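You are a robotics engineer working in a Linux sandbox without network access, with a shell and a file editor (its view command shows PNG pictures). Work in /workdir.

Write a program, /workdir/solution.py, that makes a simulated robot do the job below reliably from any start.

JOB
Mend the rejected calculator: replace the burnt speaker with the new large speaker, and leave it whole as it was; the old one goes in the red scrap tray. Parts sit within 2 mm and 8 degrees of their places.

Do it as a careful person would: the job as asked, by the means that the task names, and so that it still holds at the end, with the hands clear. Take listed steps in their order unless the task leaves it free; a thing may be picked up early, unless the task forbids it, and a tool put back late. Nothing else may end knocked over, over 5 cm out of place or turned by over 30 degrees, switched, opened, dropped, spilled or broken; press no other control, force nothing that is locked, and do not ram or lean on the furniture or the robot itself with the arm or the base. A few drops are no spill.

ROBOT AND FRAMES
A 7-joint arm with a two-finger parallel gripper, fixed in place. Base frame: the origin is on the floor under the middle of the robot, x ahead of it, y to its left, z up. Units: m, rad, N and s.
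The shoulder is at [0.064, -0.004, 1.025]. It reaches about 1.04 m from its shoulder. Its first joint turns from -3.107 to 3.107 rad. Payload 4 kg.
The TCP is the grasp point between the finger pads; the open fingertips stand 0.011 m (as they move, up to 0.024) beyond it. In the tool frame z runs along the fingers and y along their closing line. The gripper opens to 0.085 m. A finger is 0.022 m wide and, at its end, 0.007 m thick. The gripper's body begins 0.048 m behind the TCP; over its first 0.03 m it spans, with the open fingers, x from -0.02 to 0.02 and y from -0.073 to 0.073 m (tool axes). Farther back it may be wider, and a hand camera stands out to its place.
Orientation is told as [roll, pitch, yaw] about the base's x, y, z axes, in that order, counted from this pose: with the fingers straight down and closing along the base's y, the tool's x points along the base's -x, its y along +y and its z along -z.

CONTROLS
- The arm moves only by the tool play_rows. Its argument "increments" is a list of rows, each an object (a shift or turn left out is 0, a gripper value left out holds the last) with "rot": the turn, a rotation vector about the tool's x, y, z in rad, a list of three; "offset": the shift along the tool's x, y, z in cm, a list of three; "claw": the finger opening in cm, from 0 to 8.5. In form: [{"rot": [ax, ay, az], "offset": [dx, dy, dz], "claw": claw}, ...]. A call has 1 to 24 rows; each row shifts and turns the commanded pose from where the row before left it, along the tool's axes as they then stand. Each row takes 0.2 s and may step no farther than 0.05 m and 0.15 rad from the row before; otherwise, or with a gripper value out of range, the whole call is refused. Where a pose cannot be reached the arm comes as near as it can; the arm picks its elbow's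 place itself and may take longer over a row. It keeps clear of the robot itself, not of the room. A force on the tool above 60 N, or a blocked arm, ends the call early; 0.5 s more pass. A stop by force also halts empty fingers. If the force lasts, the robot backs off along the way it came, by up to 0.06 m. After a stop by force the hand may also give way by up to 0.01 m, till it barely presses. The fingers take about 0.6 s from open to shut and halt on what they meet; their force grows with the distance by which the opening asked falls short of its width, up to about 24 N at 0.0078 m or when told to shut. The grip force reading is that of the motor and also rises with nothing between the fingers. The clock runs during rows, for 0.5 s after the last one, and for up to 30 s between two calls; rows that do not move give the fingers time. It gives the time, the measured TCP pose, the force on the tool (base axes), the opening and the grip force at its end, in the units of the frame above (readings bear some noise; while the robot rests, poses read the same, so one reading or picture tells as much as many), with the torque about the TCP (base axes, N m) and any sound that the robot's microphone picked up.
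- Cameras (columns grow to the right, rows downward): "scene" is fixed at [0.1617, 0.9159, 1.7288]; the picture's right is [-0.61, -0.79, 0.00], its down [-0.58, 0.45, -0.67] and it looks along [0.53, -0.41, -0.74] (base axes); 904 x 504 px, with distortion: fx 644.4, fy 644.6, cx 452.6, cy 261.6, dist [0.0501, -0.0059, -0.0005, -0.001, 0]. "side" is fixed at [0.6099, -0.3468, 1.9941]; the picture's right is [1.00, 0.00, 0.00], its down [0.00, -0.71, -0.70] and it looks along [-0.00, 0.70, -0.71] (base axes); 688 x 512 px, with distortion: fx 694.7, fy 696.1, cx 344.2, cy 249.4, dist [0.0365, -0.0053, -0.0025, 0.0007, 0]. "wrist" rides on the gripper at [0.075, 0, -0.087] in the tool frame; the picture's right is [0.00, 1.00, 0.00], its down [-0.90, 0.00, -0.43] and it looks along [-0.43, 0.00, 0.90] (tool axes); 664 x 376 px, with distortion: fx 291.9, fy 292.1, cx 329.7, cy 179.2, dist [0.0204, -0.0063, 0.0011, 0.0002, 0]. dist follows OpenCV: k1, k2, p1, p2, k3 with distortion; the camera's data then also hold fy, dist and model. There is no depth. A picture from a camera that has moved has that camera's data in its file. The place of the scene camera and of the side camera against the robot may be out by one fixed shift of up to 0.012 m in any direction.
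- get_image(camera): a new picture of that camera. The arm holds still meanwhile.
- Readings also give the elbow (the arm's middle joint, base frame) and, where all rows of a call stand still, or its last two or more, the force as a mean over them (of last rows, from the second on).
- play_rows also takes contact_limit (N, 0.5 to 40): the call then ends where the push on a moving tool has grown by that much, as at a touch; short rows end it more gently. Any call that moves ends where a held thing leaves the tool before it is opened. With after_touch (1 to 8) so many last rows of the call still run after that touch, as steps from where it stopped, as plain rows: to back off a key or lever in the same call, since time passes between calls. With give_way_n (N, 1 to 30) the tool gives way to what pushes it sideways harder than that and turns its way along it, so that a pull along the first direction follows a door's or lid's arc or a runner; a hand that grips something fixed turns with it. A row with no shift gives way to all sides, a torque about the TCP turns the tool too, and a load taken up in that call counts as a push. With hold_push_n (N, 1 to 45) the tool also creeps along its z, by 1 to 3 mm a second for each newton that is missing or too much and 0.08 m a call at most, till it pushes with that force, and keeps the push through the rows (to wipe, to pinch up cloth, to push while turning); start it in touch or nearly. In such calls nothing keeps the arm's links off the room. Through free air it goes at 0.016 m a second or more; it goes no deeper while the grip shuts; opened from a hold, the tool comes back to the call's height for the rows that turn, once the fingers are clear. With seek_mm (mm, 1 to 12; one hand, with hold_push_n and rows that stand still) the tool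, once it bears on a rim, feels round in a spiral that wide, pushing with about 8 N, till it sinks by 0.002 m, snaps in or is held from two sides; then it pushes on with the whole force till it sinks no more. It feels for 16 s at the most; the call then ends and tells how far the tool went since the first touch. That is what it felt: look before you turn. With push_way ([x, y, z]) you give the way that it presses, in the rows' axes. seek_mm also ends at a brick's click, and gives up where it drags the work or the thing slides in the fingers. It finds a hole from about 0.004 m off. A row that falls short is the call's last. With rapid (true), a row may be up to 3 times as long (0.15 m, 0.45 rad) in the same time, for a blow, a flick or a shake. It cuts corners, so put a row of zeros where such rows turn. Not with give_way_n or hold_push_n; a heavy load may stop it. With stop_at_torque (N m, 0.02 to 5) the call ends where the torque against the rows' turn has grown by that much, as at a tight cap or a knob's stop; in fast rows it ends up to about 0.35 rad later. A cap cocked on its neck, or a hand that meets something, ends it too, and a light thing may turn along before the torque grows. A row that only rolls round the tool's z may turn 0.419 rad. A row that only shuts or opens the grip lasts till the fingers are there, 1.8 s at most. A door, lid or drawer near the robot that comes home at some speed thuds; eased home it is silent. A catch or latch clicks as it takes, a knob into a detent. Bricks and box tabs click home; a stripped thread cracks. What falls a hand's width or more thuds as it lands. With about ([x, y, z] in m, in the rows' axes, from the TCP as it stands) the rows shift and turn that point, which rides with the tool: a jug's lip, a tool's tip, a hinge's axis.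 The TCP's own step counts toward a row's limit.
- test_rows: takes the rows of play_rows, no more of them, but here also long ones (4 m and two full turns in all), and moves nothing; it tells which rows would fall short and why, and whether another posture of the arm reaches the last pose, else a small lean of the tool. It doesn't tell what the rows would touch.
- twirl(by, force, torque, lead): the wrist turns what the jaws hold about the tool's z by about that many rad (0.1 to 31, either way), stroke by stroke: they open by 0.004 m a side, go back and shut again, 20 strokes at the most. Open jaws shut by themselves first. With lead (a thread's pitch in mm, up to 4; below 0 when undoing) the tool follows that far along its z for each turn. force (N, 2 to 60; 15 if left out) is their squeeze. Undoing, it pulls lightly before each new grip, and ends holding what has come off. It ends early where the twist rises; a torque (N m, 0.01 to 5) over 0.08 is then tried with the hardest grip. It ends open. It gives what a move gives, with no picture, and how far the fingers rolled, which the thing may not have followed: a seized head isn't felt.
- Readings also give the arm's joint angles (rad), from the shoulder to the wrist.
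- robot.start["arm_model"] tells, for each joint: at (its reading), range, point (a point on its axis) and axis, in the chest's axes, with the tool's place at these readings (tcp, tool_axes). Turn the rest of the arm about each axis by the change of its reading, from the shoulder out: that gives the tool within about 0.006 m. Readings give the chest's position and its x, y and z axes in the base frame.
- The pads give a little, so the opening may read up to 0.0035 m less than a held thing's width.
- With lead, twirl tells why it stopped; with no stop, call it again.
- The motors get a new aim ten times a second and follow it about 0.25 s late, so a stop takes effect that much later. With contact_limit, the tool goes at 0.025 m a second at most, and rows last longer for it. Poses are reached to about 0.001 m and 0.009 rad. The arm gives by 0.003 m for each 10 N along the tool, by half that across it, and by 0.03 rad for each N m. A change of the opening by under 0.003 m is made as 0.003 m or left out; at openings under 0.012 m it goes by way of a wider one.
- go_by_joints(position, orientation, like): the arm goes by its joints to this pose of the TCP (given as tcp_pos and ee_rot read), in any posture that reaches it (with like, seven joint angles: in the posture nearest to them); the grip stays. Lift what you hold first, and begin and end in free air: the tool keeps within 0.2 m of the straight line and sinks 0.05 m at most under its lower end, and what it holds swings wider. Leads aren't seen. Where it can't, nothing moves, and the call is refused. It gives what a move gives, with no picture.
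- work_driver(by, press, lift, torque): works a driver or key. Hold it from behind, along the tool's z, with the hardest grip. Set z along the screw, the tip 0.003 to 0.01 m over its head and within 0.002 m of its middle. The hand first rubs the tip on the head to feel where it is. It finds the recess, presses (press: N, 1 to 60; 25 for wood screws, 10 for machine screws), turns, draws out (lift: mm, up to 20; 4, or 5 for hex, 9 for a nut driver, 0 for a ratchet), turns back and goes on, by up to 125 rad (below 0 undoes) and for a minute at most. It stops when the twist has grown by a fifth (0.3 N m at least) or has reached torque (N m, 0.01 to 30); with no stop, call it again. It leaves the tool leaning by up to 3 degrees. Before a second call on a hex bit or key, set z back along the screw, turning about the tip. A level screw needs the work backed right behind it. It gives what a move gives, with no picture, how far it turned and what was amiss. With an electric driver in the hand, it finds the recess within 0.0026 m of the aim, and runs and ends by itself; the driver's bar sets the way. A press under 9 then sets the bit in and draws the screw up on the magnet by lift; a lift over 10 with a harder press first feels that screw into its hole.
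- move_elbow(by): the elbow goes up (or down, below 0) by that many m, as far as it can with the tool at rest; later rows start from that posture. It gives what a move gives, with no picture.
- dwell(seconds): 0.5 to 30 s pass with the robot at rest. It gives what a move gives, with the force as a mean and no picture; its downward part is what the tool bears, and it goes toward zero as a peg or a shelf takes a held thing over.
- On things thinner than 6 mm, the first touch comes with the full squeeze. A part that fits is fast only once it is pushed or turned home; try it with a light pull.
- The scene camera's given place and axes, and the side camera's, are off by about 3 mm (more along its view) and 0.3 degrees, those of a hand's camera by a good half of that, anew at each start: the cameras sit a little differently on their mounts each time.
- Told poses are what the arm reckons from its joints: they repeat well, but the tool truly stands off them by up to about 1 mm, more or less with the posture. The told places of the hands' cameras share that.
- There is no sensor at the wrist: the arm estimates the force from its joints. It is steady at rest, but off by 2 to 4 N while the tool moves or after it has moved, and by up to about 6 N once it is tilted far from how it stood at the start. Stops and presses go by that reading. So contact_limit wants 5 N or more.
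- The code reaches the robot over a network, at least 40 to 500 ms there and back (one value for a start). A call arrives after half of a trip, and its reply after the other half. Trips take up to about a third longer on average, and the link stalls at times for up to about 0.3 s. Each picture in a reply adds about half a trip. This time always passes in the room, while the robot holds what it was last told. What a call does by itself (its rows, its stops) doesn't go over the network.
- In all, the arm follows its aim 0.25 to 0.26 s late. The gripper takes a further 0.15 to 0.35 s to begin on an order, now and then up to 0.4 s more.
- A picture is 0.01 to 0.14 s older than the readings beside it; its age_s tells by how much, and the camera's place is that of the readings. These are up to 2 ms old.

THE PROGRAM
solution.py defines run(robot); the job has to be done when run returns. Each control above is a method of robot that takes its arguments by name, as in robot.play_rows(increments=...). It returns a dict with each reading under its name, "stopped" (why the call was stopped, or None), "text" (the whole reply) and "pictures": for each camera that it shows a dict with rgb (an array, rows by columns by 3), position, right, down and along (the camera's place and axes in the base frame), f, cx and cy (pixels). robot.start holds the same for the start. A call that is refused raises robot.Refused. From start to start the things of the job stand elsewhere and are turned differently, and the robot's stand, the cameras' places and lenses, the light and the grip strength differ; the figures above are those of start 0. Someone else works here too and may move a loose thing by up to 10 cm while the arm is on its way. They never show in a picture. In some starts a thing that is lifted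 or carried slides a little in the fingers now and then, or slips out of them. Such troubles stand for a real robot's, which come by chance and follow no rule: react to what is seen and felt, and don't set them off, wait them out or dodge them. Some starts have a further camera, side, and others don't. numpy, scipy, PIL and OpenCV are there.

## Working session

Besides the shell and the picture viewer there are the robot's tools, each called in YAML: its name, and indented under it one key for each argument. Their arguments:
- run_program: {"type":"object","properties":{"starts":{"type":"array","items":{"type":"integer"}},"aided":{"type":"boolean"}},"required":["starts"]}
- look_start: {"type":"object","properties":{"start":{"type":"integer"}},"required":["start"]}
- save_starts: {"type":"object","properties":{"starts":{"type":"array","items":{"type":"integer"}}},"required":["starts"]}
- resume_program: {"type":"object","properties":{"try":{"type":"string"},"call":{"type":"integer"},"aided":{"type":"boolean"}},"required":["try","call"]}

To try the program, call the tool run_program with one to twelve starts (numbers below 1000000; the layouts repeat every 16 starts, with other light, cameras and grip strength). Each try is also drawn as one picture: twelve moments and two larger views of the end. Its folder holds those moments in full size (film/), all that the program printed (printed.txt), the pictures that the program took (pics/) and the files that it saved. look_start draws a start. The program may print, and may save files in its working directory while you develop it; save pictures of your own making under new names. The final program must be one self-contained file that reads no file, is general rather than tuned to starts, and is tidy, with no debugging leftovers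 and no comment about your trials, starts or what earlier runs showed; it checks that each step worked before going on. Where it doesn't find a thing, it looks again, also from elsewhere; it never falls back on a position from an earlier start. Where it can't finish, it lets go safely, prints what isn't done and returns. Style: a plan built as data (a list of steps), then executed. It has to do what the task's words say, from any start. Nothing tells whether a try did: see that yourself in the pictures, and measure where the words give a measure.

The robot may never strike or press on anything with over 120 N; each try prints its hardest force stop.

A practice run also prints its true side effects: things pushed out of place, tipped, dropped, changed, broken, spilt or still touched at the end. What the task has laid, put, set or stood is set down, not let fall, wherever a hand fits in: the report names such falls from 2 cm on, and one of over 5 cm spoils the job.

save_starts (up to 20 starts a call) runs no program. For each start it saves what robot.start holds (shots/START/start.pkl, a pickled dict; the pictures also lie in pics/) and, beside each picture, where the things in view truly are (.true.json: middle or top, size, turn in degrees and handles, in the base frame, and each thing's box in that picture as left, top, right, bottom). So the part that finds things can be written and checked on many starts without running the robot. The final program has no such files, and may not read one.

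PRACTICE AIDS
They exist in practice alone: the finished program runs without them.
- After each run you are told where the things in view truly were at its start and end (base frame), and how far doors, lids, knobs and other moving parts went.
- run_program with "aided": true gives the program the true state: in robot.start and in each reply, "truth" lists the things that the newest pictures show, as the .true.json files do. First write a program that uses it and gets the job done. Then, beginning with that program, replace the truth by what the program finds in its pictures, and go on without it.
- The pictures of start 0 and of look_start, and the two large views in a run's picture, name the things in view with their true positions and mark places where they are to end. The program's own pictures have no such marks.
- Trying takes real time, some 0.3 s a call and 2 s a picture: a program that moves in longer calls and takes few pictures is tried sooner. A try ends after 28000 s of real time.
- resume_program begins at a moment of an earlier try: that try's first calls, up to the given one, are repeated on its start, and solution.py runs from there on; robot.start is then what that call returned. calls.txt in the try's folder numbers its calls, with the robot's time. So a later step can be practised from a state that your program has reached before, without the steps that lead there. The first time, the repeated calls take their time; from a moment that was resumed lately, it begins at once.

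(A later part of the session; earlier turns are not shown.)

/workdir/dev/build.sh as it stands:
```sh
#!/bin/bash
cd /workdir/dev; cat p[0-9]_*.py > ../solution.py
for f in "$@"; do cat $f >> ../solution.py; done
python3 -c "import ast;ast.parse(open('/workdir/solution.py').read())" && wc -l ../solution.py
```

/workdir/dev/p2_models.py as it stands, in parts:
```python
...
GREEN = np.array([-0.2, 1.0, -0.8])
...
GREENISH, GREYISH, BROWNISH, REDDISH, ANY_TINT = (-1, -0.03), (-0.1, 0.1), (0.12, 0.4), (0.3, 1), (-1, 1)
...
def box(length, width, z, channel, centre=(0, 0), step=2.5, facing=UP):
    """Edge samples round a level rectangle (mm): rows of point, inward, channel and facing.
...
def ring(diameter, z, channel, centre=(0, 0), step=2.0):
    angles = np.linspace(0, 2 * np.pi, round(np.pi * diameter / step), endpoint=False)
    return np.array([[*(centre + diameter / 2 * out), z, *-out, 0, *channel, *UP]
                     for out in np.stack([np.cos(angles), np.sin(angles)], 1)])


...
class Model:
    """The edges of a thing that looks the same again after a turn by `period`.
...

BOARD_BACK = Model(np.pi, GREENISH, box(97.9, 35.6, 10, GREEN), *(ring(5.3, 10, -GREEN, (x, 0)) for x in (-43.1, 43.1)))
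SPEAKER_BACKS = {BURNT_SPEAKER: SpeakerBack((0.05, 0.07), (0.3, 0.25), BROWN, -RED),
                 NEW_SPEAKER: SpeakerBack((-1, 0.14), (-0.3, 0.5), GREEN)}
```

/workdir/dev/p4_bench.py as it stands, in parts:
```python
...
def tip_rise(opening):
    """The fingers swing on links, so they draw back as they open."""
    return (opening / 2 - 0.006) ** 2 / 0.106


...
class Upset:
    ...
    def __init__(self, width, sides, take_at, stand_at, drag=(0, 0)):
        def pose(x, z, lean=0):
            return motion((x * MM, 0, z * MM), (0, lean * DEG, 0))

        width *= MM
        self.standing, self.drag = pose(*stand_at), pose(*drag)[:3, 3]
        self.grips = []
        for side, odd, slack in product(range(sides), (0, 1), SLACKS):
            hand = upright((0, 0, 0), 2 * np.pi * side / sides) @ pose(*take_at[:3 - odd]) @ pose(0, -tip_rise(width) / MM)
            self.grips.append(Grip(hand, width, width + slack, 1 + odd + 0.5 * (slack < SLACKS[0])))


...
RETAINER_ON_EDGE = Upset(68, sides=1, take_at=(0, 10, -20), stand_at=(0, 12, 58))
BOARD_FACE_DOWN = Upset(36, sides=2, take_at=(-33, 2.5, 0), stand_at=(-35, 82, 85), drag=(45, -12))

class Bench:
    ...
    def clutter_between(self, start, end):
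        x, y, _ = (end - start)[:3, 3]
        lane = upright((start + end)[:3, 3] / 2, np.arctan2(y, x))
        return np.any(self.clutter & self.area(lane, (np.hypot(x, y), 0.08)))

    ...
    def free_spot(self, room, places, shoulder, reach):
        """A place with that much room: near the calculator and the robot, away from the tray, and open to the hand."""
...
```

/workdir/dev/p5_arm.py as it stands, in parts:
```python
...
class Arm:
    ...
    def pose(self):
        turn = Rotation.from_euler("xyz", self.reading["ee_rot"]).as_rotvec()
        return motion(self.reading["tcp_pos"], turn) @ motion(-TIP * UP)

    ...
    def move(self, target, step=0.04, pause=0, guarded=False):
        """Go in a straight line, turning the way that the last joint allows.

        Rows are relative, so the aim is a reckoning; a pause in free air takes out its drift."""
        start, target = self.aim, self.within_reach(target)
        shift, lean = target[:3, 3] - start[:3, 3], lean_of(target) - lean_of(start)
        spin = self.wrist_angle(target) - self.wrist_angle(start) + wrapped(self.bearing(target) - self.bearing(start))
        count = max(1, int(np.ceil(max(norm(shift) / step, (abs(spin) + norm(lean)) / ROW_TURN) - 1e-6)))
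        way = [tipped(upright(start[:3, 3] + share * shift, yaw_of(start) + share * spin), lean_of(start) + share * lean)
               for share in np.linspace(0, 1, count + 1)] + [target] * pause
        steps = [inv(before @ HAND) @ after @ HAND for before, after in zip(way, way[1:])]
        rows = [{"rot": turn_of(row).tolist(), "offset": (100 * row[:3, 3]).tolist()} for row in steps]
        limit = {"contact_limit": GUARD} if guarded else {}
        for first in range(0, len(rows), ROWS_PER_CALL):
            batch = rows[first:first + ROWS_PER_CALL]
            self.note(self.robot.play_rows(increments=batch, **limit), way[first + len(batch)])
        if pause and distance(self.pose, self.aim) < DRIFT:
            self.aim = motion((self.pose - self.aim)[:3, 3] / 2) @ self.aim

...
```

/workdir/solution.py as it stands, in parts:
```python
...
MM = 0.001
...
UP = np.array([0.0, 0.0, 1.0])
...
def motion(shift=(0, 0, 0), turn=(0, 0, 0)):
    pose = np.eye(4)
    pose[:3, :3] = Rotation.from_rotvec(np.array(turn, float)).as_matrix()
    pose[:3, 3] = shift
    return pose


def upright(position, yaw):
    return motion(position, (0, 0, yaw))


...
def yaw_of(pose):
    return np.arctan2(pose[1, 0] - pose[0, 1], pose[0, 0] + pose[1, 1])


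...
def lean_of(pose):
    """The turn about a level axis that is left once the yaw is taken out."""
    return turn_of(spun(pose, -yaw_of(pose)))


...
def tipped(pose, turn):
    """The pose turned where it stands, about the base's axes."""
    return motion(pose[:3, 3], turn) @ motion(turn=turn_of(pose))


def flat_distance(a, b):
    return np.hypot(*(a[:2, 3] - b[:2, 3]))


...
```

```bash
cd /workdir && cat dev/p6_job.py dev/p7_plan.py
```

```text
# ---------------------------------------------------------------- the job

CASE_TOPS = (0.80, 0.73, 0.87, 0.66, 0.94)              # heights at which to look for the case
BEARINGS = (0.0, 0.6, -0.6, 1.2, -1.2)                  # to look round from, if it is not in sight
OUTLOOK = 0.175                                         # height over the case for wide views
OUTLOOKS = ((-0.25, -0.06), (0.02, -0.02), (0.2, -0.04))
NUDGES = np.array([(0, 0), (1, 0), (-1, 0), (0, 1), (0, -1), (2, 0), (-2, 0)]) * MM
AIM_OFF = np.array([0.4, -0.4, 0]) * MM                 # for the camera's slant and the arm's creep as it sinks
UNLATCH_PUSHES = (0.008, 0.012, 0.016)
TRIAL_LIFT = 0.007                                      # less than the height of the fixture's walls
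PRESS_LAG = 0.025
ATTEMPTS = 14


class Job:
    def __init__(self, robot):
        self.robot = robot
        self.arm = Arm(robot)
        self.case = None
        self.bench = None
        self.places = {}        # where each loose thing was last seen
        self.latched = {HATCH, BOARD, RETAINER}     # still to be freed
        self.speaker_offset = np.zeros(3)           # of the new speaker from the middle of its seat
        self.missed = []        # poses of the hand at which a grip has failed
        self.fallen = set()
        self.upsets = []        # the turns that a tumbled part still needs
        self.refusals = 0       # of a part to latch
        self.attempt = 0

    # ------------------------------------------------------------ getting to know the bench

    def find_calculator(self):
        pictures = self.robot.start["pictures"]
        names = sorted(pictures)
        views = [self.arm.view(name, pictures[name]) for name in names]
        home = self.arm.pose
        for turn in BEARINGS:
            if self.spot_case(views):
                return
            bearing = self.arm.bearing(home) + turn
            position = self.arm.shoulder + (0.45 * np.cos(bearing), 0.45 * np.sin(bearing), 0.1)
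            self.arm.jump(upright(position, bearing - np.pi / 2))
            views = [self.arm.look(name) for name in names]
        if not self.spot_case(views):
            raise Unfinished("the calculator is nowhere to be seen")

    def spot_case(self, views):
        """Search the views for the case, and confirm a find from right above it."""
        for z in CASE_TOPS:
            for view in views:
                sighting = find_shut_case(view, self.arm.shoulder, 0.8, z)
                if sighting.sure:
                    self.arm.jump(raised(sighting.pose, OUTLOOK))
                    sighting = find_shut_case(self.arm.look(), sighting.pose[:2, 3], 0.1, sighting.pose[2, 3])
                if sighting.sure:
                    self.case = sighting.pose
                    return True
        return False

    def calibrate_camera(self):
        """Views of the case from three sides tell how the hand camera really sits on its mount."""
        def placing(values, view):
            return inv(twisted(view.camera, values[6:])) @ twisted(self.case, values)

        views = []
        for turn in (-np.pi, -np.pi / 2, 0):
            self.arm.move(spun(raised(self.case, 0.046), turn), pause=2)
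            views.append(self.arm.look())
        spread = (0.01, 0.01, 0.01, 1e-4, 1e-4, 0.05) + (0.002,) * 3 + (0.003,) * 3
        values, match, _ = adjust(SHUT_CASE, views, placing, spread, (10, 8, 6, 4, 3, 2, 2))
        if match < 0.6:
            raise Retry("the views of the case do not agree")
        self.case = twisted(self.case, values)
        self.arm.mount = twisted(self.arm.mount, values[6:])

    def feel_height(self):
        """Pictures cannot tell how high the camera sits; a touch on the hatch does."""
        self.arm.move(raised(self.case, 0.03))
        self.arm.set_fingers(0.028)
        self.arm.move(raised(self.case, 0.012), step=0.01, pause=1)
        error = self.arm.sink(self.case[2, 3])
        touched = self.arm.lag > TOUCH
        self.arm.move(raised(self.case, 0.03))
        if not touched or abs(error) > 0.011:
            raise Retry("the hatch was not felt where it was seen")
        self.case = raised(self.case, error)
        self.arm.mount = motion(-error * UP) @ self.arm.mount

    def survey(self):
        self.arm.set_fingers(WIDE_OPEN)
        views = [self.look_from(hand) for hand in self.outlooks()]
        for thing in (TRAY, NEW_SPEAKER):
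            sighting = best_of([find(thing.model, view, view.tool[:2, 3], 0.3, [self.bench_top]) for view in views])
            self.places[thing] = (sighting if sighting.sure else self.search(thing, self.case)).pose
        self.bench = Bench(self.case, views, self.places)
        self.places.update({part: seat_of(part, self.case) for part in (HATCH, BOARD, RETAINER, BURNT_SPEAKER)})

    # ------------------------------------------------------------ the steps of the repair

    def take_out(self, part):
        self.grasp(part)
        if part in self.latched:
            self.unlatch(part)
        self.park(part)

    def scrap(self, part):
        def lies_in_tray():
            inside = (inv(self.places[TRAY]) @ self.places[part])[:3, 3]
            return np.all(np.abs(inside[:2]) < (TRAY.room - part.size[0] / 2) / 2) and inside[2] < TRAY.size[2]

        if not (self.upsets and lies_in_tray()):
            if self.upsets:
                self.take_tumbled(part, self.upsets.pop())
            self.grasp(part)
            spots = [upright(TRAY_FLOOR * UP, turn) for turn in np.arange(0, 2 * np.pi, np.pi / 4)]
            spot = min(spots, key=lambda spot: self.awkwardness(
                part, self.places[TRAY] @ spot @ inv(self.arm.held), self.arm.grip))
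            self.approach(TRAY, spot @ inv(self.arm.held))
            self.set_down(part, self.places[TRAY] @ spot)
        self.resight(TRAY)
        if not lies_in_tray():
            raise Retry(f"the {part.name} is not in the tray")
        self.upsets = []

    def put_in(self, part):
        if self.arm.click != "snap":
            self.take_squarely(part)
            self.line_up(part)
            self.lower_in(part)
        if self.arm.part is not None:
            self.let_go(part)
        self.check_seated(part)

    def withdraw(self):
        self.arm.move(at_height(self.arm.aim, self.case[2, 3] + 0.12))

    def give_up(self):
        """Set down what the hand holds, and get clear of the work."""
        if self.bench is None:
            return
        part = self.arm.part
        with suppress(Retry, Unfinished, self.robot.Refused):
            if part is not None and part not in self.latched:
                self.park(part)
        with suppress(Retry, Unfinished, self.robot.Refused):
            if self.arm.part is not None:
                self.arm.sink(self.bench_top)
                self.let_go(part)
            self.withdraw()

    # ------------------------------------------------------------ looking

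    @property
    def bench_top(self):
        return self.case[2, 3] - CASE_HEIGHT

    def supports(self, thing):
        """The heights at which the thing may rest level."""
        if thing is TRAY:
            return [self.bench_top]
        return [self.bench_top, self.bench_top + TRAY_FLOOR, self.case[2, 3] - thing.depth, self.case[2, 3]]

    def outlooks(self):
        return [self.case @ motion((x, y, OUTLOOK)) for x, y in OUTLOOKS]

    def look_from(self, hand):
        self.travel(hand)
        return self.arm.look()

    def search(self, thing, near):
        """Look for a thing from farther off and from other sides, and then for one that has tumbled over."""
        if self.arm.part is None:
            self.arm.set_fingers(WIDE_OPEN)
        above = upright((*near[:2, 3], self.case[2, 3] + 0.09), self.arm.bearing(near))
        views = []
        for hand in [spun(above, turn) for turn in (-np.pi / 2, np.pi / 2)] + self.outlooks():
            views.append(self.look_from(hand))
            sighting = find(thing.model, views[-1], hand[:2, 3], 0.25, self.supports(thing))
            if sighting.sure:
                return sighting
        if self.bench is not None:
            self.search_tumbled(thing, near, views)
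        if self.upsets:
            raise Moved(f"the {thing.name} has tumbled over")
        raise Unfinished(f"the {thing.name} is nowhere to be seen")

    def search_tumbled(self, thing, near, views):
        """If the thing lies on its back, note where, and how to turn it."""
        if thing is BOARD:
            sighting = best_of([find(BOARD_BACK, view, near[:2, 3], 0.15, self.supports(thing)) for view in views])
            if sighting.sure:
                self.places[thing], self.upsets = sighting.pose, [BOARD_FACE_DOWN]
        elif thing in SPEAKER_BACKS:
            sighting = find_speaker_back(SPEAKER_BACKS[thing], views, at_height(near, self.bench_top + 0.008)[:3, 3])
            if sighting.plausible:
                x, y, z = sighting.pose[:3, 2]
                self.places[thing] = upright(sighting.pose[:3, 3] - thing.size[2] * UP, np.arctan2(y, x))
                self.upsets = [SPEAKER_FACE_DOWN if z > np.cos(15 * DEG) else SPEAKER_ON_EDGE]

    def resight(self, thing):
        """Bring the thing's place up to date; tells whether it is still where it was."""
        last, view = self.places[thing], self.arm.look()
        sighting = settle(thing.model, view, last, self.supports(thing))
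        if sighting.score < 0.8:
            sighting = best_of([sighting, find(thing.model, view, last[:2, 3], 0.13, self.supports(thing))], 0.03)
        unmoved = sighting.plausible and distance(last, sighting.pose) < 0.004
        if not (unmoved or sighting.sure):
            sighting = self.search(thing, last)
        self.places[thing] = spun_towards(sighting.pose, yaw_of(last), thing.model.period)
        return unmoved

    def sight_case(self, view):
        """The case has a little play in its fixture."""
        sighting = fit(CASE, view, self.case, IN_FIXTURE)
        if sighting.match < 0.4:
            raise Retry("the case is not to be made out")
        return sighting.pose

    def measure_grip(self, view):
        """See how the part sits in the fingers now; returns its pose."""
        hand = view.tool @ HAND
        sighting = fit_in_fingers(self.arm.part, view, hand @ self.arm.held)
        if sighting.plausible and self.arm.grip.plain:
            self.arm.held = inv(hand) @ sighting.pose
        return hand @ self.arm.held

    def has_come_out(self, part):
        """With the hand a little raised: the part has come up, and the case has not."""
        view = self.arm.look()
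        case = best_of([fit(CASE, view, raised(self.case, lift), IN_FIXTURE) for lift in (0, TRIAL_LIFT)]).pose
        rise = self.measure_grip(view)[2, 3] - seat_of(part, case)[2, 3]
        return case[2, 3] < self.case[2, 3] + TRIAL_LIFT / 2 and (self.arm.click == "pop" or rise > TRIAL_LIFT / 2)

    def check_seated(self, part):
        view = self.arm.look()
        case = self.sight_case(view)
        seat = seat_of(part, case)
        if part.latches:
            sighting = fit(part.model, view, seat, LEVEL)
            seated = sighting.plausible and self.arm.click == "snap"
        else:
            sighting = settle(part.model, view, seat, [seat[2, 3]])
            seated = sighting.sure and norm(lean_of(sighting.pose)) < 3 * DEG
        self.places[part] = sighting.pose
        if not seated or distance(seat, sighting.pose) > 0.002:
            raise Retry(f"the {part.name} does not sit in its place")
        if part is NEW_SPEAKER:
            self.speaker_offset = (inv(seat) @ sighting.pose)[:3, 3] * (1, 1, 0)

    # ------------------------------------------------------------ handling

    def clear_height(self):
        """The height at which the fingers and what they hold pass over the case."""
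        if self.arm.part is None:
            return self.case[2, 3] + 0.025
        ends = np.outer((-0.5, 0.5), (self.arm.part.size[0], 0, 0))
        return self.case[2, 3] + 0.012 - carry(self.arm.held, ends)[:, 2].min()

    def rise(self, z=0.0):
        z = max(z, self.clear_height())
        if self.arm.aim[2, 3] < z - 0.002:
            self.arm.move(at_height(self.arm.aim, z), step=0.02, pause=1)

    def travel(self, hand):
        """Go to above the pose, clear of the case, and by way of it if there is clutter in between."""
        z, step = max(hand[2, 3], self.clear_height()), 0.04 if self.arm.part is None else 0.03
        self.rise(min(z, self.clear_height() + 0.02))
        if not self.arm.in_usual_posture:
            self.rise(self.case[2, 3] + OUTLOOK)
            self.arm.jump(raised(self.case, OUTLOOK))
        ends = self.arm.aim, hand
        if self.bench and min(flat_distance(self.case, end) for end in ends) > 0.1 and self.bench.clutter_between(*ends):
            self.arm.move(at_height(self.case, z), step)
        self.arm.move(at_height(hand, z), step, pause=1)

    def approach(self, thing, hand):
        """Come just over a pose given in the thing's frame, making sure on the way that it is still there."""
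        for move in (self.travel, lambda pose: self.arm.move(pose, step=0.02, pause=1, guarded=True)):
            move(self.places[thing] @ hand @ motion((0, 0, thing.size[2] + 0.006)))
            if not self.resight(thing):
                raise Moved(f"the {thing.name} is not where it was")

    def others(self, *things):
        return {thing: pose for thing, pose in self.places.items() if thing not in things}

    def awkwardness(self, part, hand, grip):
        """How badly the hand gets at a part in this pose."""
        misses = sum(distance(hand, miss) < 0.004 and abs(wrapped(yaw_of(hand) - yaw_of(miss), np.pi)) < 0.2
                     for miss in self.missed)
        return (self.bench.crowding(hand, grip, self.others(part)) + 0.8 * misses
                + 10 * (abs(self.arm.wrist_angle(hand)) > WRIST_LIMIT)
                + 0.1 * abs(wrapped(yaw_of(hand) - yaw_of(self.case))))

    def choose_grip(self, part, grips):
        """Pick the best of the grips, and get the fingers ready for it."""
        grip = min(grips, key=lambda grip: grip.oddness + self.awkwardness(part, self.places[part] @ grip.hand, grip))
        self.rise()
        self.arm.set_fingers(grip.opening)
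        return grip

    def close_in(self, part, grip):
        hand = self.places[part] @ grip.hand
        self.missed.append(hand)
        self.arm.set_fingers(grip.opening)
        self.arm.move(hand, step=0.008, pause=1, guarded=True)
        if self.arm.lag > 0.004:
            raise Retry(f"the fingers met something over the {part.name}")
        self.arm.shut_on(part, grip, self.places[part])
        self.missed.pop()

    def grasp(self, part):
        if self.arm.part is not None:
            return
        while self.upsets:
            self.tip_over(part, self.upsets.pop(0))
        grip = self.choose_grip(part, grips_of(part)[:1 if part in self.latched else None])
        self.approach(part, grip.hand)
        self.close_in(part, grip)

    def take_squarely(self, part):
        """Get a plain grip, and a fresh one now and then while the part will not go in.

        The retainer looks the same from both sides, but only latches the right way up."""
        if self.arm.part is not None and part is RETAINER and part in self.fallen and self.refusals >= 2:
            self.park(part)
            self.places[part] = spun(self.places[part], np.pi / 2)
            self.upsets, self.refusals = [RETAINER_FACE_DOWN, RETAINER_ON_EDGE], 0
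        elif self.arm.part is not None and self.attempt % 3 == 2:
            self.park(part)
        self.grasp(part)
        if not self.arm.grip.plain:
            self.park(part)
            raise Retry(f"the {part.name} has to be taken afresh")

    def take_tumbled(self, part, upset):
        grip = self.choose_grip(part, upset.grips)
        self.travel(self.places[part] @ grip.hand @ motion(0.04 * UP))
        self.close_in(part, grip)

    def tip_over(self, part, upset):
        """The hand leans across the arm's plane, where the wrist does not have to pass through straight."""
        self.take_tumbled(part, upset)
        grip, others = self.arm.grip, self.others(part)
        spot = self.bench.free_spot(np.array([0.06, 0.06]), others, self.arm.shoulder, UPRIGHT_REACH)
        spots = [upright(spot[:3, 3], self.arm.bearing(spot) + turn * DEG) for turn in (115, -115, 135, -135)]
        spot = min(spots, key=lambda spot: self.bench.crowding(spot @ upset.standing, grip, others))
        hand = spot @ upset.standing
        above = at_height(spot, hand[2, 3] + 0.07)
        self.travel(above)
        self.arm.move(raised(hand, 0.07))
        self.arm.move(raised(hand, 0.012), step=0.02, pause=1, guarded=True)
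        self.arm.sink(hand[2, 3])
        self.arm.move(motion(spot[:3, :3] @ upset.drag) @ self.arm.aim, step=0.005)
        self.arm.relax()
        self.arm.set_fingers(grip.opening)
        self.places[part] = spot
        self.arm.move(raised(self.arm.aim, 0.07))
        self.arm.move(above)

    def unlatch(self, part):
        """The case lies loose, so it is pushed against its fixture's wall while the part is pulled."""
        start = self.arm.aim
        for push in UNLATCH_PUSHES:
            for pull in np.arange(0, 0.03, 0.002):
                if self.arm.click == "pop" or self.arm.pose[2, 3] > start[2, 3] + 0.004:
                    break
                self.arm.move(start @ motion((0, push + pull / 4, pull)), step=0.004)
            self.arm.move(raised(start, max(TRIAL_LIFT, pull if self.arm.click == "pop" else 0)), pause=1)
            if self.has_come_out(part):
                self.latched.remove(part)
                return
            self.arm.click = None
            self.arm.move(start, step=0.004)
        self.let_go(part)
        raise Retry(f"the {part.name} does not come out")

    def park(self, part):
        spot = self.bench.free_spot(part.room, self.others(part), self.arm.shoulder, UPRIGHT_REACH)
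        self.travel(spot @ inv(self.arm.held))
        self.set_down(part, spot)

    def set_down(self, part, spot):
        self.measure_grip(self.arm.look())
        hand = spot @ inv(self.arm.held)
        self.arm.move(raised(hand, 0.008), step=0.015)
        if self.arm.sink(hand[2, 3]) < 0.012:
            self.let_go(part)
            self.places[part] = spot
            self.resight(part)
            if norm(lean_of(self.places[part])) < 6 * DEG:
                return
        self.bench.block(spot, part.room)
        raise Retry(f"something is in the way of the {part.name}")

    def let_go(self, part):
        self.arm.relax()
        self.places[part] = self.arm.pose @ self.arm.held
        self.arm.set_fingers(self.arm.grip.opening)
        self.rise(self.places[part][2, 3] + part.size[2] + 0.015)

    def line_up(self, part):
        """Hold the part just over its seat, by comparing it with the case in one picture.

        The retainer has to pass over both its pins and the speaker's magnet."""
        off_centre = self.speaker_offset / 2 if part is RETAINER else 0
        over_seat = motion(AIM_OFF + off_centre + (part.entry + 0.003) * UP)
        self.travel(seat_of(part, self.case) @ inv(self.arm.held))
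        for _ in range(4):
            view = self.arm.look()
            pose = self.measure_grip(view)
            wanted = seat_of(part, self.sight_case(view)) @ over_seat
            hand = wanted @ inv(pose) @ self.arm.aim
            if flat_distance(wanted, pose) > 0.002:
                self.arm.move(at_height(hand, max(hand[2, 3], self.arm.aim[2, 3])), step=0.01)
            self.arm.move(hand, step=0.01, pause=1)
            if flat_distance(wanted, pose) < 0.0007 and distance(wanted, pose) < 0.003:
                return

    def lower_in(self, part):
        """Where the part lands on a pin or rim, lift it and try a little to the side.

        If it is nowhere as low as expected, a second round settles for the lowest place of the first."""
        above = self.arm.aim
        z = (seat_of(part, self.case) @ inv(self.arm.held))[2, 3]
        snug, gaps = part.snug, []
        for nudge in [*NUDGES, *NUDGES]:
            if len(gaps) == len(NUDGES):
                snug = min(min(gaps) + 0.0005, part.snug + 0.003)
            if gaps:
                self.arm.move(at_height(self.arm.aim, above[2, 3]))
                self.arm.move(above @ motion((*nudge, 0)))
            gaps.append(self.arm.sink(z, lag=0.004))
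            if gaps[-1] < snug or self.arm.click == "snap":
                return self.press_home(part, z)
        raise Retry(f"the {part.name} did not sink into its seat")

    def press_home(self, part, z):
        while part.latches and self.arm.click != "snap":
            if self.arm.lag > PRESS_LAG or self.arm.aim[2, 3] < z - PRESS_LAG - 0.008:
                self.arm.relax()
                self.refusals += 1
                raise Retry(f"the {part.name} did not latch")
            self.arm.move(raised(self.arm.aim, -0.003), step=0.003)


def seat_of(part, case):
    return case @ motion((0, 0, -part.depth))


# ---------------------------------------------------------------- the plan

@dataclass
class Step:
    text: str
    action: Callable
    parts: tuple = ()


PLAN = [
    Step("find the calculator", Job.find_calculator),
    Step("calibrate the hand camera", Job.calibrate_camera),
    Step("feel the height of the case", Job.feel_height),
    Step("find the tray, the new speaker and free places", Job.survey),
    Step("take the hatch off", Job.take_out, (HATCH,)),
    Step("take the voice board out", Job.take_out, (BOARD,)),
    Step("take the retainer out", Job.take_out, (RETAINER,)),
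    Step("lay the burnt speaker in the scrap tray", Job.scrap, (BURNT_SPEAKER,)),
    Step("put the new speaker in", Job.put_in, (NEW_SPEAKER,)),
    Step("put the retainer back", Job.put_in, (RETAINER,)),
    Step("put the voice board back", Job.put_in, (BOARD,)),
    Step("put the hatch back", Job.put_in, (HATCH,)),
    Step("take the hand away", Job.withdraw),
]


def perform(job, step):
    """Carry out a step, beginning it again as long as there are attempts left."""
    job.arm.click, job.refusals = None, 0
    for job.attempt in range(ATTEMPTS):
        try:
            step.action(job, *step.parts)
            return
        except (Retry, job.robot.Refused) as setback:
            print(f"{step.text}: {setback}")
            if isinstance(setback, Dropped):
                job.places[setback.part] = setback.pose
                job.fallen.add(setback.part)
    raise Unfinished("every attempt failed")


def run(robot):
    job = Job(robot)
    for index, step in enumerate(PLAN):
        try:
            perform(job, step)
        except Unfinished as reason:
            job.give_up()
            print(f"Stopped, because {reason}. Not done: " + "; ".join(left.text for left in PLAN[index:]) + ".")
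            return
    print("The calculator has its new speaker and is whole again; the burnt one is in the scrap tray.")
```

```bash
cd /workdir && cat dev/harness.py dev/x_drop.py dev/x_turn.py; cat dev/summ.py dev/dsum.py
```

```text
# ================================================================ development harness
import os, time, traceback, pickle
np.set_printoptions(precision=1, suppress=True, linewidth=200)
_SH={'service hatch':HATCH,'rejected calculator':'C','voice board':BOARD,'speaker retainer':RETAINER,'burnt speaker':BURNT_SPEAKER,'large speaker':NEW_SPEAKER,'scrap tray':TRAY}
class _Log:
    job=None; n=0; pics=0; truth={}; f=None; t=0; step=''
def _say(*a): print(f'{_Log.n:3d} {_Log.t:6.1f}',*a,file=_Log.f); _Log.f.flush()
def _rel(P):
    j=_Log.job; C=j.case if j.case is not None else np.eye(4); E=inv(C)@P
    return f"({E[0,3]*1e3:.1f},{E[1,3]*1e3:.1f},{E[2,3]*1e3:.1f} y{yaw_of(E)/DEG:.1f} l{lean_of(E)[0]/DEG:.1f},{lean_of(E)[1]/DEG:.1f})"
def _true(th):
    t=_Log.truth.get(th)
    if t is None: return ''
    z=t['foot_top_z'][1] if th=='C' else t['centre'][2]-th.size[2]/2
    return f" TRUE{_rel(upright([*t['centre'][:2],z],np.radians(t['yaw'])))[:-10]} t{t.get('tilt')})"
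class _Robot:
    def __init__(s,r): s.r=r; s.start=r.start; s.Refused=r.Refused
    def __getattr__(s,name):
        def call(**kw):
            if name=='play_rows' and 'SABOTAGE' in globals():
                out=SABOTAGE(s.r,kw)
                if out is not None: return out
            out=getattr(s.r,name)(**kw); _Log.n+=1; _Log.t=out.get('t',_Log.t)
            if 'truth' in out and name=='get_image': _Log.truth={_SH[t['name']]:t for t in out['truth'] if t['name'] in _SH and 'centre' in t}
            return out
        return call
def _wrap(cls,name,after):
    old=getattr(cls,name)
    def new(self,*a,**k):
        r=old(self,*a,**k); after(self,r,*a,**k); return r
    setattr(cls,name,new)
_note=Arm.note
def _n(self,reading,aim):
    try: _note(self,reading,aim)
    finally:
        F=np.array(reading['contact_force'])
        _say('   arm',_rel(self.pose),f"lag {self.lag*1e3:.1f} F{F} op {reading['opening']*1e3:.1f} q7 {reading['joint angles'][6]:.2f} dev {wrapped(reading['joint angles'][6]-self.wrist_angle(self.pose)):.2f}",reading.get('heard',''),reading['stopped'] or '')
Arm.note=_n
_look=Arm.look
def _l(self,name='wrist'):
    pic=self.robot.get_image(camera=name)['pictures'][name]; v=self.view(name,pic); j=_Log.job
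    _say('   look',name,_Log.pics)
    if SAVE: pickle.dump(dict(pic=pic,camera=v.camera,tool=v.tool,opening=v.opening,case=j.case,held=self.held,part=self.part and self.part.name,places={k.name:p for k,p in j.places.items()},truth={getattr(k,'name',k):t for k,t in _Log.truth.items()},step=_Log.step),open(f'v{_Log.pics}.pkl','wb'))
    _Log.pics+=1; return v
Arm.look=_l
def _wrapf(name,after):
    old=globals()[name]
    def new(*a,**k):
        r=old(*a,**k); after(r,*a,**k); return r
    globals()[name]=new
_depth=[0]
_find=find
def find(*a,**k):
    _depth[0]+=1
    try: r=_find(*a,**k)
    finally: _depth[0]-=1
    _say(' find',_rel(r.pose),f'm {r.match:.2f} s {r.seen:.2f}'); return r
_wrapf('settle',lambda r,*a,**k: _depth[0] or _say(' settle',_rel(r.pose),f'm {r.match:.2f} s {r.seen:.2f}'))
_wrapf('find_shut_case',lambda r,*a,**k: _say(' case?',_rel(r.pose),f'm {r.match:.2f} s {r.seen:.2f}'))
_wrapf('fit_in_fingers',lambda r,p,v,g: _say(' infingers',p.name,_rel(r.pose),f'm {r.match:.2f} held',(inv(v.tool@HAND)@r.pose)[:3,3]*1e3,turn_of(inv(v.tool@HAND)@r.pose)/DEG,_true(p)))
_wrap(Job,'resight',lambda s,r,th: _say(' resight',th.name,r,_rel(s.places[th]),_true(th)))
_wrap(Job,'sight_case',lambda s,r,v: _Log.truth and _say(' case',_true('C')))
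_wrap(Job,'has_come_out',lambda s,r,p: _say(' out',r))
_wrapf('fit',lambda r,m,*a,**k: m is CASE and _say(' casefit',_rel(r.pose),f'm {r.match:.2f} s {r.seen:.2f}'))
_wrap(Arm,'sink',lambda s,r,*a,**k: _say(' sink',round(r*1e3,1)))
_wrap(Job,'feel_height',lambda s,r: _say(' mount',(inv(s.arm.told_mount)@s.arm.mount)[:3,3]*1e3,turn_of(inv(s.arm.told_mount)@s.arm.mount)/DEG,'case z',round(s.case[2,3],4)))
_perform=perform
def perform(job,step):
    _Log.job=job; _Log.step=step.text; _say('STEP',step.text)
    def action(job,*a):
        try: step.action(job,*a)
        except Exception as e: _say('EXC',type(e).__name__,e); raise
    _perform(job,Step(step.text,action,step.parts))
_run=run
SAVE=True
def run(robot):
    _Log.f=open('log.txt','w'); t0=time.process_time()
    _run(_Robot(robot)); print(f'calls {_Log.n} pics {_Log.pics} t {_Log.t:.0f} cpu {time.process_time()-t0:.0f}')
_wrap(Job,'choose_grip',lambda s,g,p,_: _say(' grip',p.name,g.hand[:3,3]*1e3,f'turn {yaw_of(g.hand)/DEG:.0f} w {g.width*1e3:.0f} op {g.opening*1e3:.0f} odd {g.oddness:.2f} awk {s.awkwardness(p,s.places[p]@g.hand,g):.2f}'))
_wrapf('find_speaker_back',lambda r,*a,**k: _say(' find underside',_rel(r.pose),f'm {r.match:.2f} s {r.seen:.2f}'))

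_rng=None; _done={}
DROPS_PER_STEP=1
def SABOTAGE(r,kw):
    global _rng
    j=_Log.job
    if _rng is None: _rng=np.random.default_rng(int(abs(r.start['pictures']['wrist']['rgb'].astype(int).sum())+SEED)%100000)
    if j is None or j.arm.part is None or j.arm.part in j.latched or not j.arm.grip.plain: return None
    rows=kw['increments']
    if 'offset' not in rows[0] or np.hypot(*rows[0]['offset'][:2])*len(rows)<8 or _done.get(_Log.step,0)>=DROPS_PER_STEP: return None
    _done[_Log.step]=_done.get(_Log.step,0)+1
    k=int(_rng.integers(0,max(1,len(rows)-2)))
    new=[dict(x) for x in rows[:k+3]]
    new[k]['claw']=j.arm.grip.width*100+1.0
    r.play_rows(increments=new)
    out=dict(r.play_rows(increments=[{'claw':0}])); out['stopped']='sabotage'
    p=j.arm.part; tr=r.get_image(camera='scene').get('truth',[])
    _Log.truth={_SH[t['name']]:t for t in tr if t['name'] in _SH and 'centre' in t}
    _say('SAB',p.name,k,len(rows),_true(p))
    return out
SEED=0

def _topple(job,part):
    if getattr(job,'toppled',None) is part: return
    job.toppled=part; arm=job.arm
    job.take_tumbled(part,Upset(16,2,(-10,3.8,0),(0,0,0)))
    spot=upright(job.places[part][:3,3],0); spot=spun(spot,arm.bearing(spot)+135*DEG)
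    hand=spot@motion((-0.03,0,0.062),(0,94*DEG,0))
    job.travel(raised(spot,0.13)); arm.move(raised(hand,0.07)); arm.move(hand,step=0.01); arm.set_fingers(0.06)
    arm.move(motion(spot[:3,:3]@(0.06,0,0.01))@hand,step=0.01); arm.move(raised(arm.aim,0.07)); arm.move(raised(spot,0.13)); arm.look()
    _say('SAB',part.name,_true(part))
PLAN.insert(6,Step('topple board',_topple,(BOARD,)))
PLAN[7:]=[Step('put the voice board back',Job.put_in,(BOARD,))]
ATTEMPTS=6
import sys,re,glob
for d in sorted(sum([glob.glob('/workdir/runs/'+a) for a in sys.argv[1:]],[])):
    L=open(d+'/log.txt').read().splitlines(); out=[]; cf=[]; st=''
    for l in L:
        w=l.split()
        if len(w)<3: continue
        if w[2]=='STEP':
            st=' '.join(w[3:]); k={'take the h':'H','take the v':'B','take the r':'R','lay the bu':'S','put the ne':'n','put the re':'r','put the vo':'b','put the ha':'h'}.get(st[:10])
            if st=='take the hand away': k=None
            if k: out.append('|'+k)
        elif w[2]=='sink': out.append(w[3])
        elif w[2]=='out' and w[3]!='True': out.append('NOTOUT')
        elif w[2]=='EXC': out.append('EXC:'+w[3])
        elif w[2]=='resight' and 'False' in w: out.append('moved')
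        elif w[2]=='find' and 'find the' not in st: out.append('f'+w[-3])
        elif w[2]=='casefit': cf.append(float(w[-3]))
    print(d.split('/')[-1],' '.join(out))
import sys,re,glob
for d in sorted(sum([glob.glob('/workdir/runs/'+a) for a in sys.argv[1:]],[])):
    L=open(d+'/log.txt').read().splitlines(); print(d.split('/')[-1], 'OK' if 'whole again' in open(d+'/printed.txt').read() else 'FAILED'); cur=None
    for l in L+['0 0 STEP']:
        w=l.split()
        if len(w)<3: continue
        if w[2] in('STEP','SAB') or (w[2]=='EXC' and w[3]=='Dropped' and cur is None):
            if cur: print('  ',' '.join(cur)[:420])
            cur=None
            if w[2]!='STEP': cur=[w[0],w[3] if w[2]=='SAB' else 'REAL']; first=True
        elif cur is not None:
            if w[2]=='look': pic=w[4]
            if w[2]=='resight' and first: cur.append(f'v{pic} '+l[l.index('('):]); first=False
            elif w[2]=='find': cur.append('f'+w[-3])
            elif w[2]=='EXC' and w[3] not in('Dropped',): cur.append('!'+(w[3] if w[3]!='Retry' else '_'.join(w[4:7])+'_'+w[-1]))
            elif w[2]=='grip' and not first and (float(w[-3])>=0.4 or float(w[-1])>0.4): cur.append(f'g({w[-9]},{w[-3]},{w[-1]})')
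```

```bash
cd /workdir && python3 - <<'E'
import re
def sub(f,a,b):
    s=open(f).read(); assert s.count(a)==1,(f,a,s.count(a)); open(f,'w').write(s.replace(a,b))
sub('dev/p4_bench.py','stand_at=(-35, 82, 85)','stand_at=(-55, 82, 85)')
sub('dev/p6_job.py','self.bench.free_spot(np.array([0.06, 0.06]), others,','self.bench.free_spot(np.full(2, max(part.size[0], 0.06)), others,')
sub('dev/p2_models.py','''BOARD_BACK = Model(np.pi, GREENISH, box(97.9, 35.6, 10, GREEN), *(ring(5.3, 10, -GREEN, (x, 0)) for x in (-43.1, 43.1)))''','''BOARD_BACK = Model(np.pi, GREENISH, box(97.9, 35.6, 10, GREEN),
                   *(ring(5.3, 10, -GREEN, (x, 0)) for x in (-43.1, 43.1)))''')
sub('dev/p4_bench.py','''            hand = upright((0, 0, 0), 2 * np.pi * side / sides) @ pose(*take_at[:3 - odd]) @ pose(0, -tip_rise(width) / MM)
''','''            hand = pose(*take_at[:3 - odd]) @ motion(-tip_rise(width) * UP)
            hand = upright((0, 0, 0), 2 * np.pi * side / sides) @ hand
''')
sub('dev/p6_job.py','''        if self.bench and min(flat_distance(self.case, end) for end in ends) > 0.1 and self.bench.clutter_between(*ends):
''','''        off_the_case = all(flat_distance(self.case, end) > 0.1 for end in ends)
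        if self.bench and off_the_case and self.bench.clutter_between(*ends):
''')
sub('dev/p5_arm.py','''        way = [tipped(upright(start[:3, 3] + share * shift, yaw_of(start) + share * spin), lean_of(start) + share * lean)
               for share in np.linspace(0, 1, count + 1)] + [target] * pause
''','''        way = [tipped(upright(start[:3, 3] + done * shift, yaw_of(start) + done * spin), lean_of(start) + done * lean)
               for done in np.linspace(0, 1, count + 1)] + [target] * pause
''')
E
dev/build.sh; awk 'length>120{print FILENAME": "FNR": "length}' solution.py; dev/build.sh harness.py x_turn.py
```

```text
1404 ../solution.py
1499 ../solution.py
```

run_program:
  starts: [3,6,9]
  aided: true

```text
start 3: the program ran to its end; ended at 245 s after 157 calls; force stops 0; side effects: none; picture: runs/033_start3/film.png
truly, at the start (base frame, m): large speaker middle [0.562, 0.314, 0.767], turned 135.0 degrees; service hatch middle [0.498, 0.485, 0.804], turned -45.0 degrees; red scrap tray top [0.709, 0.288, 0.764], turned -33.0 degrees; rejected calculator middle [0.498, 0.485, 0.783], turned -45.0 degrees
truly, at the end (base frame, m): large speaker middle [0.562, 0.314, 0.767], turned 135.0 degrees; voice board middle [0.499, 0.485, 0.791], turned -45.0 degrees; service hatch middle [0.396, 0.601, 0.768], turned -136.0 degrees; red scrap tray top [0.709, 0.288, 0.764], turned -33.0 degrees; rejected calculator middle [0.499, 0.485, 0.783], turned -45.0 degrees; marker pen middle [0.679, 0.608, 0.769], turned -39.0 degrees; hand brush middle [0.735, 0.453, 0.799], turned -42.0 degrees; cross screwdriver middle [0.728, 0.658, 0.775], turned -49.0 degrees; scrap tray middle [0.709, 0.288, 0.772], turned -33.0 degrees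; pliers middle [0.781, 0.708, 0.768], turned -37.0 degrees; desk fan speed dial middle [0.508, 0.873, 0.807], turned to 0.0 degrees (shut 0.0, open 120.0); desk fan middle [0.577, 0.885, 0.959], turned -80.0 degrees; desk fan vanes middle [0.536, 0.878, 1.025], turned to 0.0 degrees (shut 0.0, open 180.0); masking tape middle [0.926, 0.531, 0.772], turned -45.0 degrees
truly, parts that move: desk fan vanes turns from 0 (shut) to 180 (open) degrees: 0 at the start, 0 to 0 on the way, 0 at the end; desk fan speed dial turns from 0 (shut) to 120 (open) degrees: 0 at the start, 0 to 0 on the way, 0 at the end
take the voice board out: the voice board slipped out of the fingers
take the voice board out: the voice board is not where it was
put the voice board back: the voice board has tumbled over
put the voice board back: the voice board is not where it was
The calculator has its new speaker and is whole again; the burnt one is in the scrap tray.
calls 157 pics 34 t 245 cpu 26

start 6: the program ran to its end; ended at 209 s after 145 calls; force stops 0; side effects: none; picture: runs/033_start6/film.png
truly, at the start (base frame, m): large speaker middle [0.52, 0.276, 0.767], turned -174.0 degrees; service hatch middle [0.463, 0.449, 0.804], turned -45.0 degrees; red scrap tray top [0.63, 0.329, 0.764], turned -173.0 degrees; rejected calculator middle [0.463, 0.449, 0.783], turned -45.0 degrees
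truly, at the end (base frame, m): large speaker middle [0.52, 0.276, 0.767], turned -174.0 degrees; voice board middle [0.463, 0.45, 0.791], turned -45.0 degrees; service hatch middle [0.31, 0.534, 0.768], turned -135.0 degrees; red scrap tray top [0.63, 0.329, 0.764], turned -173.0 degrees; rejected calculator middle [0.463, 0.45, 0.783], turned -45.0 degrees; scrap tray middle [0.63, 0.329, 0.772], turned -173.0 degrees; marker pen middle [0.643, 0.573, 0.769], turned -39.0 degrees; hand brush middle [0.7, 0.417, 0.799], turned -42.0 degrees; cross screwdriver middle [0.693, 0.623, 0.775], turned -49.0 degrees; pliers middle [0.745, 0.672, 0.768], turned -37.0 degrees; top drawer unit drawer middle [0.546, 0.561, 0.503], slid to 0.0 (shut 0.0, open 0.455); desk fan speed dial middle [0.473, 0.837, 0.807], turned to 0.0 degrees (shut 0.0, open 120.0); desk fan middle [0.542, 0.85, 0.959], turned -80.0 degrees; desk fan vanes middle [0.501, 0.842, 1.025], turned to 0.0 degrees (shut 0.0, open 180.0); masking tape middle [0.891, 0.495, 0.772], turned -45.0 degrees
truly, parts that move: desk fan vanes turns from 0 (shut) to 180 (open) degrees: 0 at the start, 0 to 0 on the way, 0 at the end; desk fan speed dial turns from 0 (shut) to 120 (open) degrees: 0 at the start, 0 to 0 on the way, 0 at the end; top drawer unit drawer slides from 0 (shut) to 455 (open) mm: 0 at the start, 0 to 0 on the way, 0 at the end
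put the voice board back: the voice board has tumbled over
put the voice board back: the voice board is not where it was
The calculator has its new speaker and is whole again; the burnt one is in the scrap tray.
calls 145 pics 31 t 208 cpu 24

start 9: the program ran to its end; ended at 223 s after 144 calls; force stops 0; side effects: none; picture: runs/033_start9/film.png
truly, at the start (base frame, m): large speaker middle [0.525, 0.362, 0.767], turned -32.0 degrees; service hatch middle [0.463, 0.52, 0.804], turned -45.0 degrees; red scrap tray top [0.641, 0.405, 0.764], turned -60.0 degrees; rejected calculator middle [0.463, 0.52, 0.783], turned -45.0 degrees
truly, at the end (base frame, m): large speaker middle [0.525, 0.362, 0.767], turned -32.0 degrees; voice board middle [0.463, 0.52, 0.791], turned -45.0 degrees; service hatch middle [0.311, 0.605, 0.768], turned -135.0 degrees; red scrap tray top [0.641, 0.405, 0.764], turned -60.0 degrees; rejected calculator middle [0.463, 0.52, 0.783], turned -45.0 degrees; scrap tray middle [0.641, 0.405, 0.772], turned -60.0 degrees; marker pen middle [0.643, 0.644, 0.769], turned -39.0 degrees; hand brush middle [0.7, 0.488, 0.799], turned -42.0 degrees; cross screwdriver middle [0.693, 0.693, 0.775], turned -49.0 degrees; pliers middle [0.745, 0.743, 0.768], turned -37.0 degrees; desk fan speed dial middle [0.473, 0.908, 0.807], turned to 0.0 degrees (shut 0.0, open 120.0); desk fan middle [0.542, 0.92, 0.959], turned -80.0 degrees; desk fan vanes middle [0.501, 0.913, 1.025], turned to 0.0 degrees (shut 0.0, open 180.0); masking tape middle [0.891, 0.566, 0.772], turned -45.0 degrees
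truly, parts that move: desk fan vanes turns from 0 (shut) to 180 (open) degrees: 0 at the start, 0 to 0 on the way, 0 at the end; desk fan speed dial turns from 0 (shut) to 120 (open) degrees: 0 at the start, 0 to 0 on the way, 0 at the end
put the voice board back: the voice board has tumbled over
put the voice board back: the voice board is not where it was
The calculator has its new speaker and is whole again; the burnt one is in the scrap tray.
calls 144 pics 30 t 222 cpu 24
```

```bash
cd /workdir && for d in runs/033*; do echo $d; grep -E "SAB|resight voice|EXC|STEP put" $d/log.txt | tail -8 | cut -c1-200; done; dev/build.sh harness.py x_drop.py
```

```text
runs/033_start3
 86  112.2  resight voice board True (-248.3,-51.4,-40.0 y-89.8 l-0.0,0.0)  TRUE(-248.2,-52.0,-40.1 y-89.9  t0)
 98  134.5 SAB voice board  TRUE(-251.7,-59.8,-40.1 y70.1  t180)
 98  134.5 STEP put the voice board back
113  171.4 EXC Moved the voice board has tumbled over
133  217.8  resight voice board False (-261.8,-51.5,-40.0 y1.2 l-0.0,0.0)  TRUE(-262.4,-52.0,-40.1 y1.1  t0)
133  217.8 EXC Moved the voice board is not where it was
135  220.6  resight voice board True (-262.0,-51.5,-40.0 y1.2 l-0.0,0.0)  TRUE(-262.4,-52.0,-40.1 y1.1  t0)
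137  223.6  resight voice board True (-262.0,-51.4,-40.0 y1.2 l-0.0,0.0)  TRUE(-262.4,-52.0,-40.1 y1.1  t0)
runs/033_start6
 74   85.1  resight voice board True (-252.8,-52.0,-40.0 y-89.7 l-0.0,-0.0)  TRUE(-252.2,-51.9,-38.9 y-90.1 l t0)
 86  106.7 SAB voice board  TRUE(-254.4,-59.6,-38.9 y71.9 l t180)
 86  106.7 STEP put the voice board back
101  142.7 EXC Moved the voice board has tumbled over
121  184.3  resight voice board False (-262.7,-50.1,-40.0 y4.5 l-0.0,-0.0)  TRUE(-263.5,-50.4,-38.9 y3.9 l t0)
121  184.3 EXC Moved the voice board is not where it was
123  186.8  resight voice board True (-263.0,-50.4,-40.0 y4.4 l-0.0,-0.0)  TRUE(-263.5,-50.4,-38.9 y3.9 l t0)
125  189.4  resight voice board True (-262.9,-50.2,-40.0 y4.5 l-0.0,-0.0)  TRUE(-263.5,-50.4,-38.9 y3.9 l t0)
runs/033_start9
 75   94.9  resight voice board True (-247.2,-52.5,-40.0 y-90.0 l-0.0,-0.0)  TRUE(-247.8,-51.7,-38.5 y-89.9  t0)
 87  117.4 SAB voice board  TRUE(-249.2,-57.4,-38.5 y73.1  t180)
 87  117.4 STEP put the voice board back
102  154.5 EXC Moved the voice board has tumbled over
122  197.7  resight voice board False (-260.0,-50.9,-40.0 y6.3 l0.0,-0.0)  TRUE(-260.5,-50.3,-38.5 y6.1  t0)
122  197.7 EXC Moved the voice board is not where it was
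124  200.4  resight voice board True (-260.1,-51.1,-40.0 y6.2 l0.0,-0.0)  TRUE(-260.5,-50.3,-38.5 y6.1  t0)
126  203.2  resight voice board True (-259.7,-50.6,-40.0 y6.3 l0.0,-0.0)  TRUE(-260.5,-50.3,-38.5 y6.1  t0)
1507 ../solution.py
```

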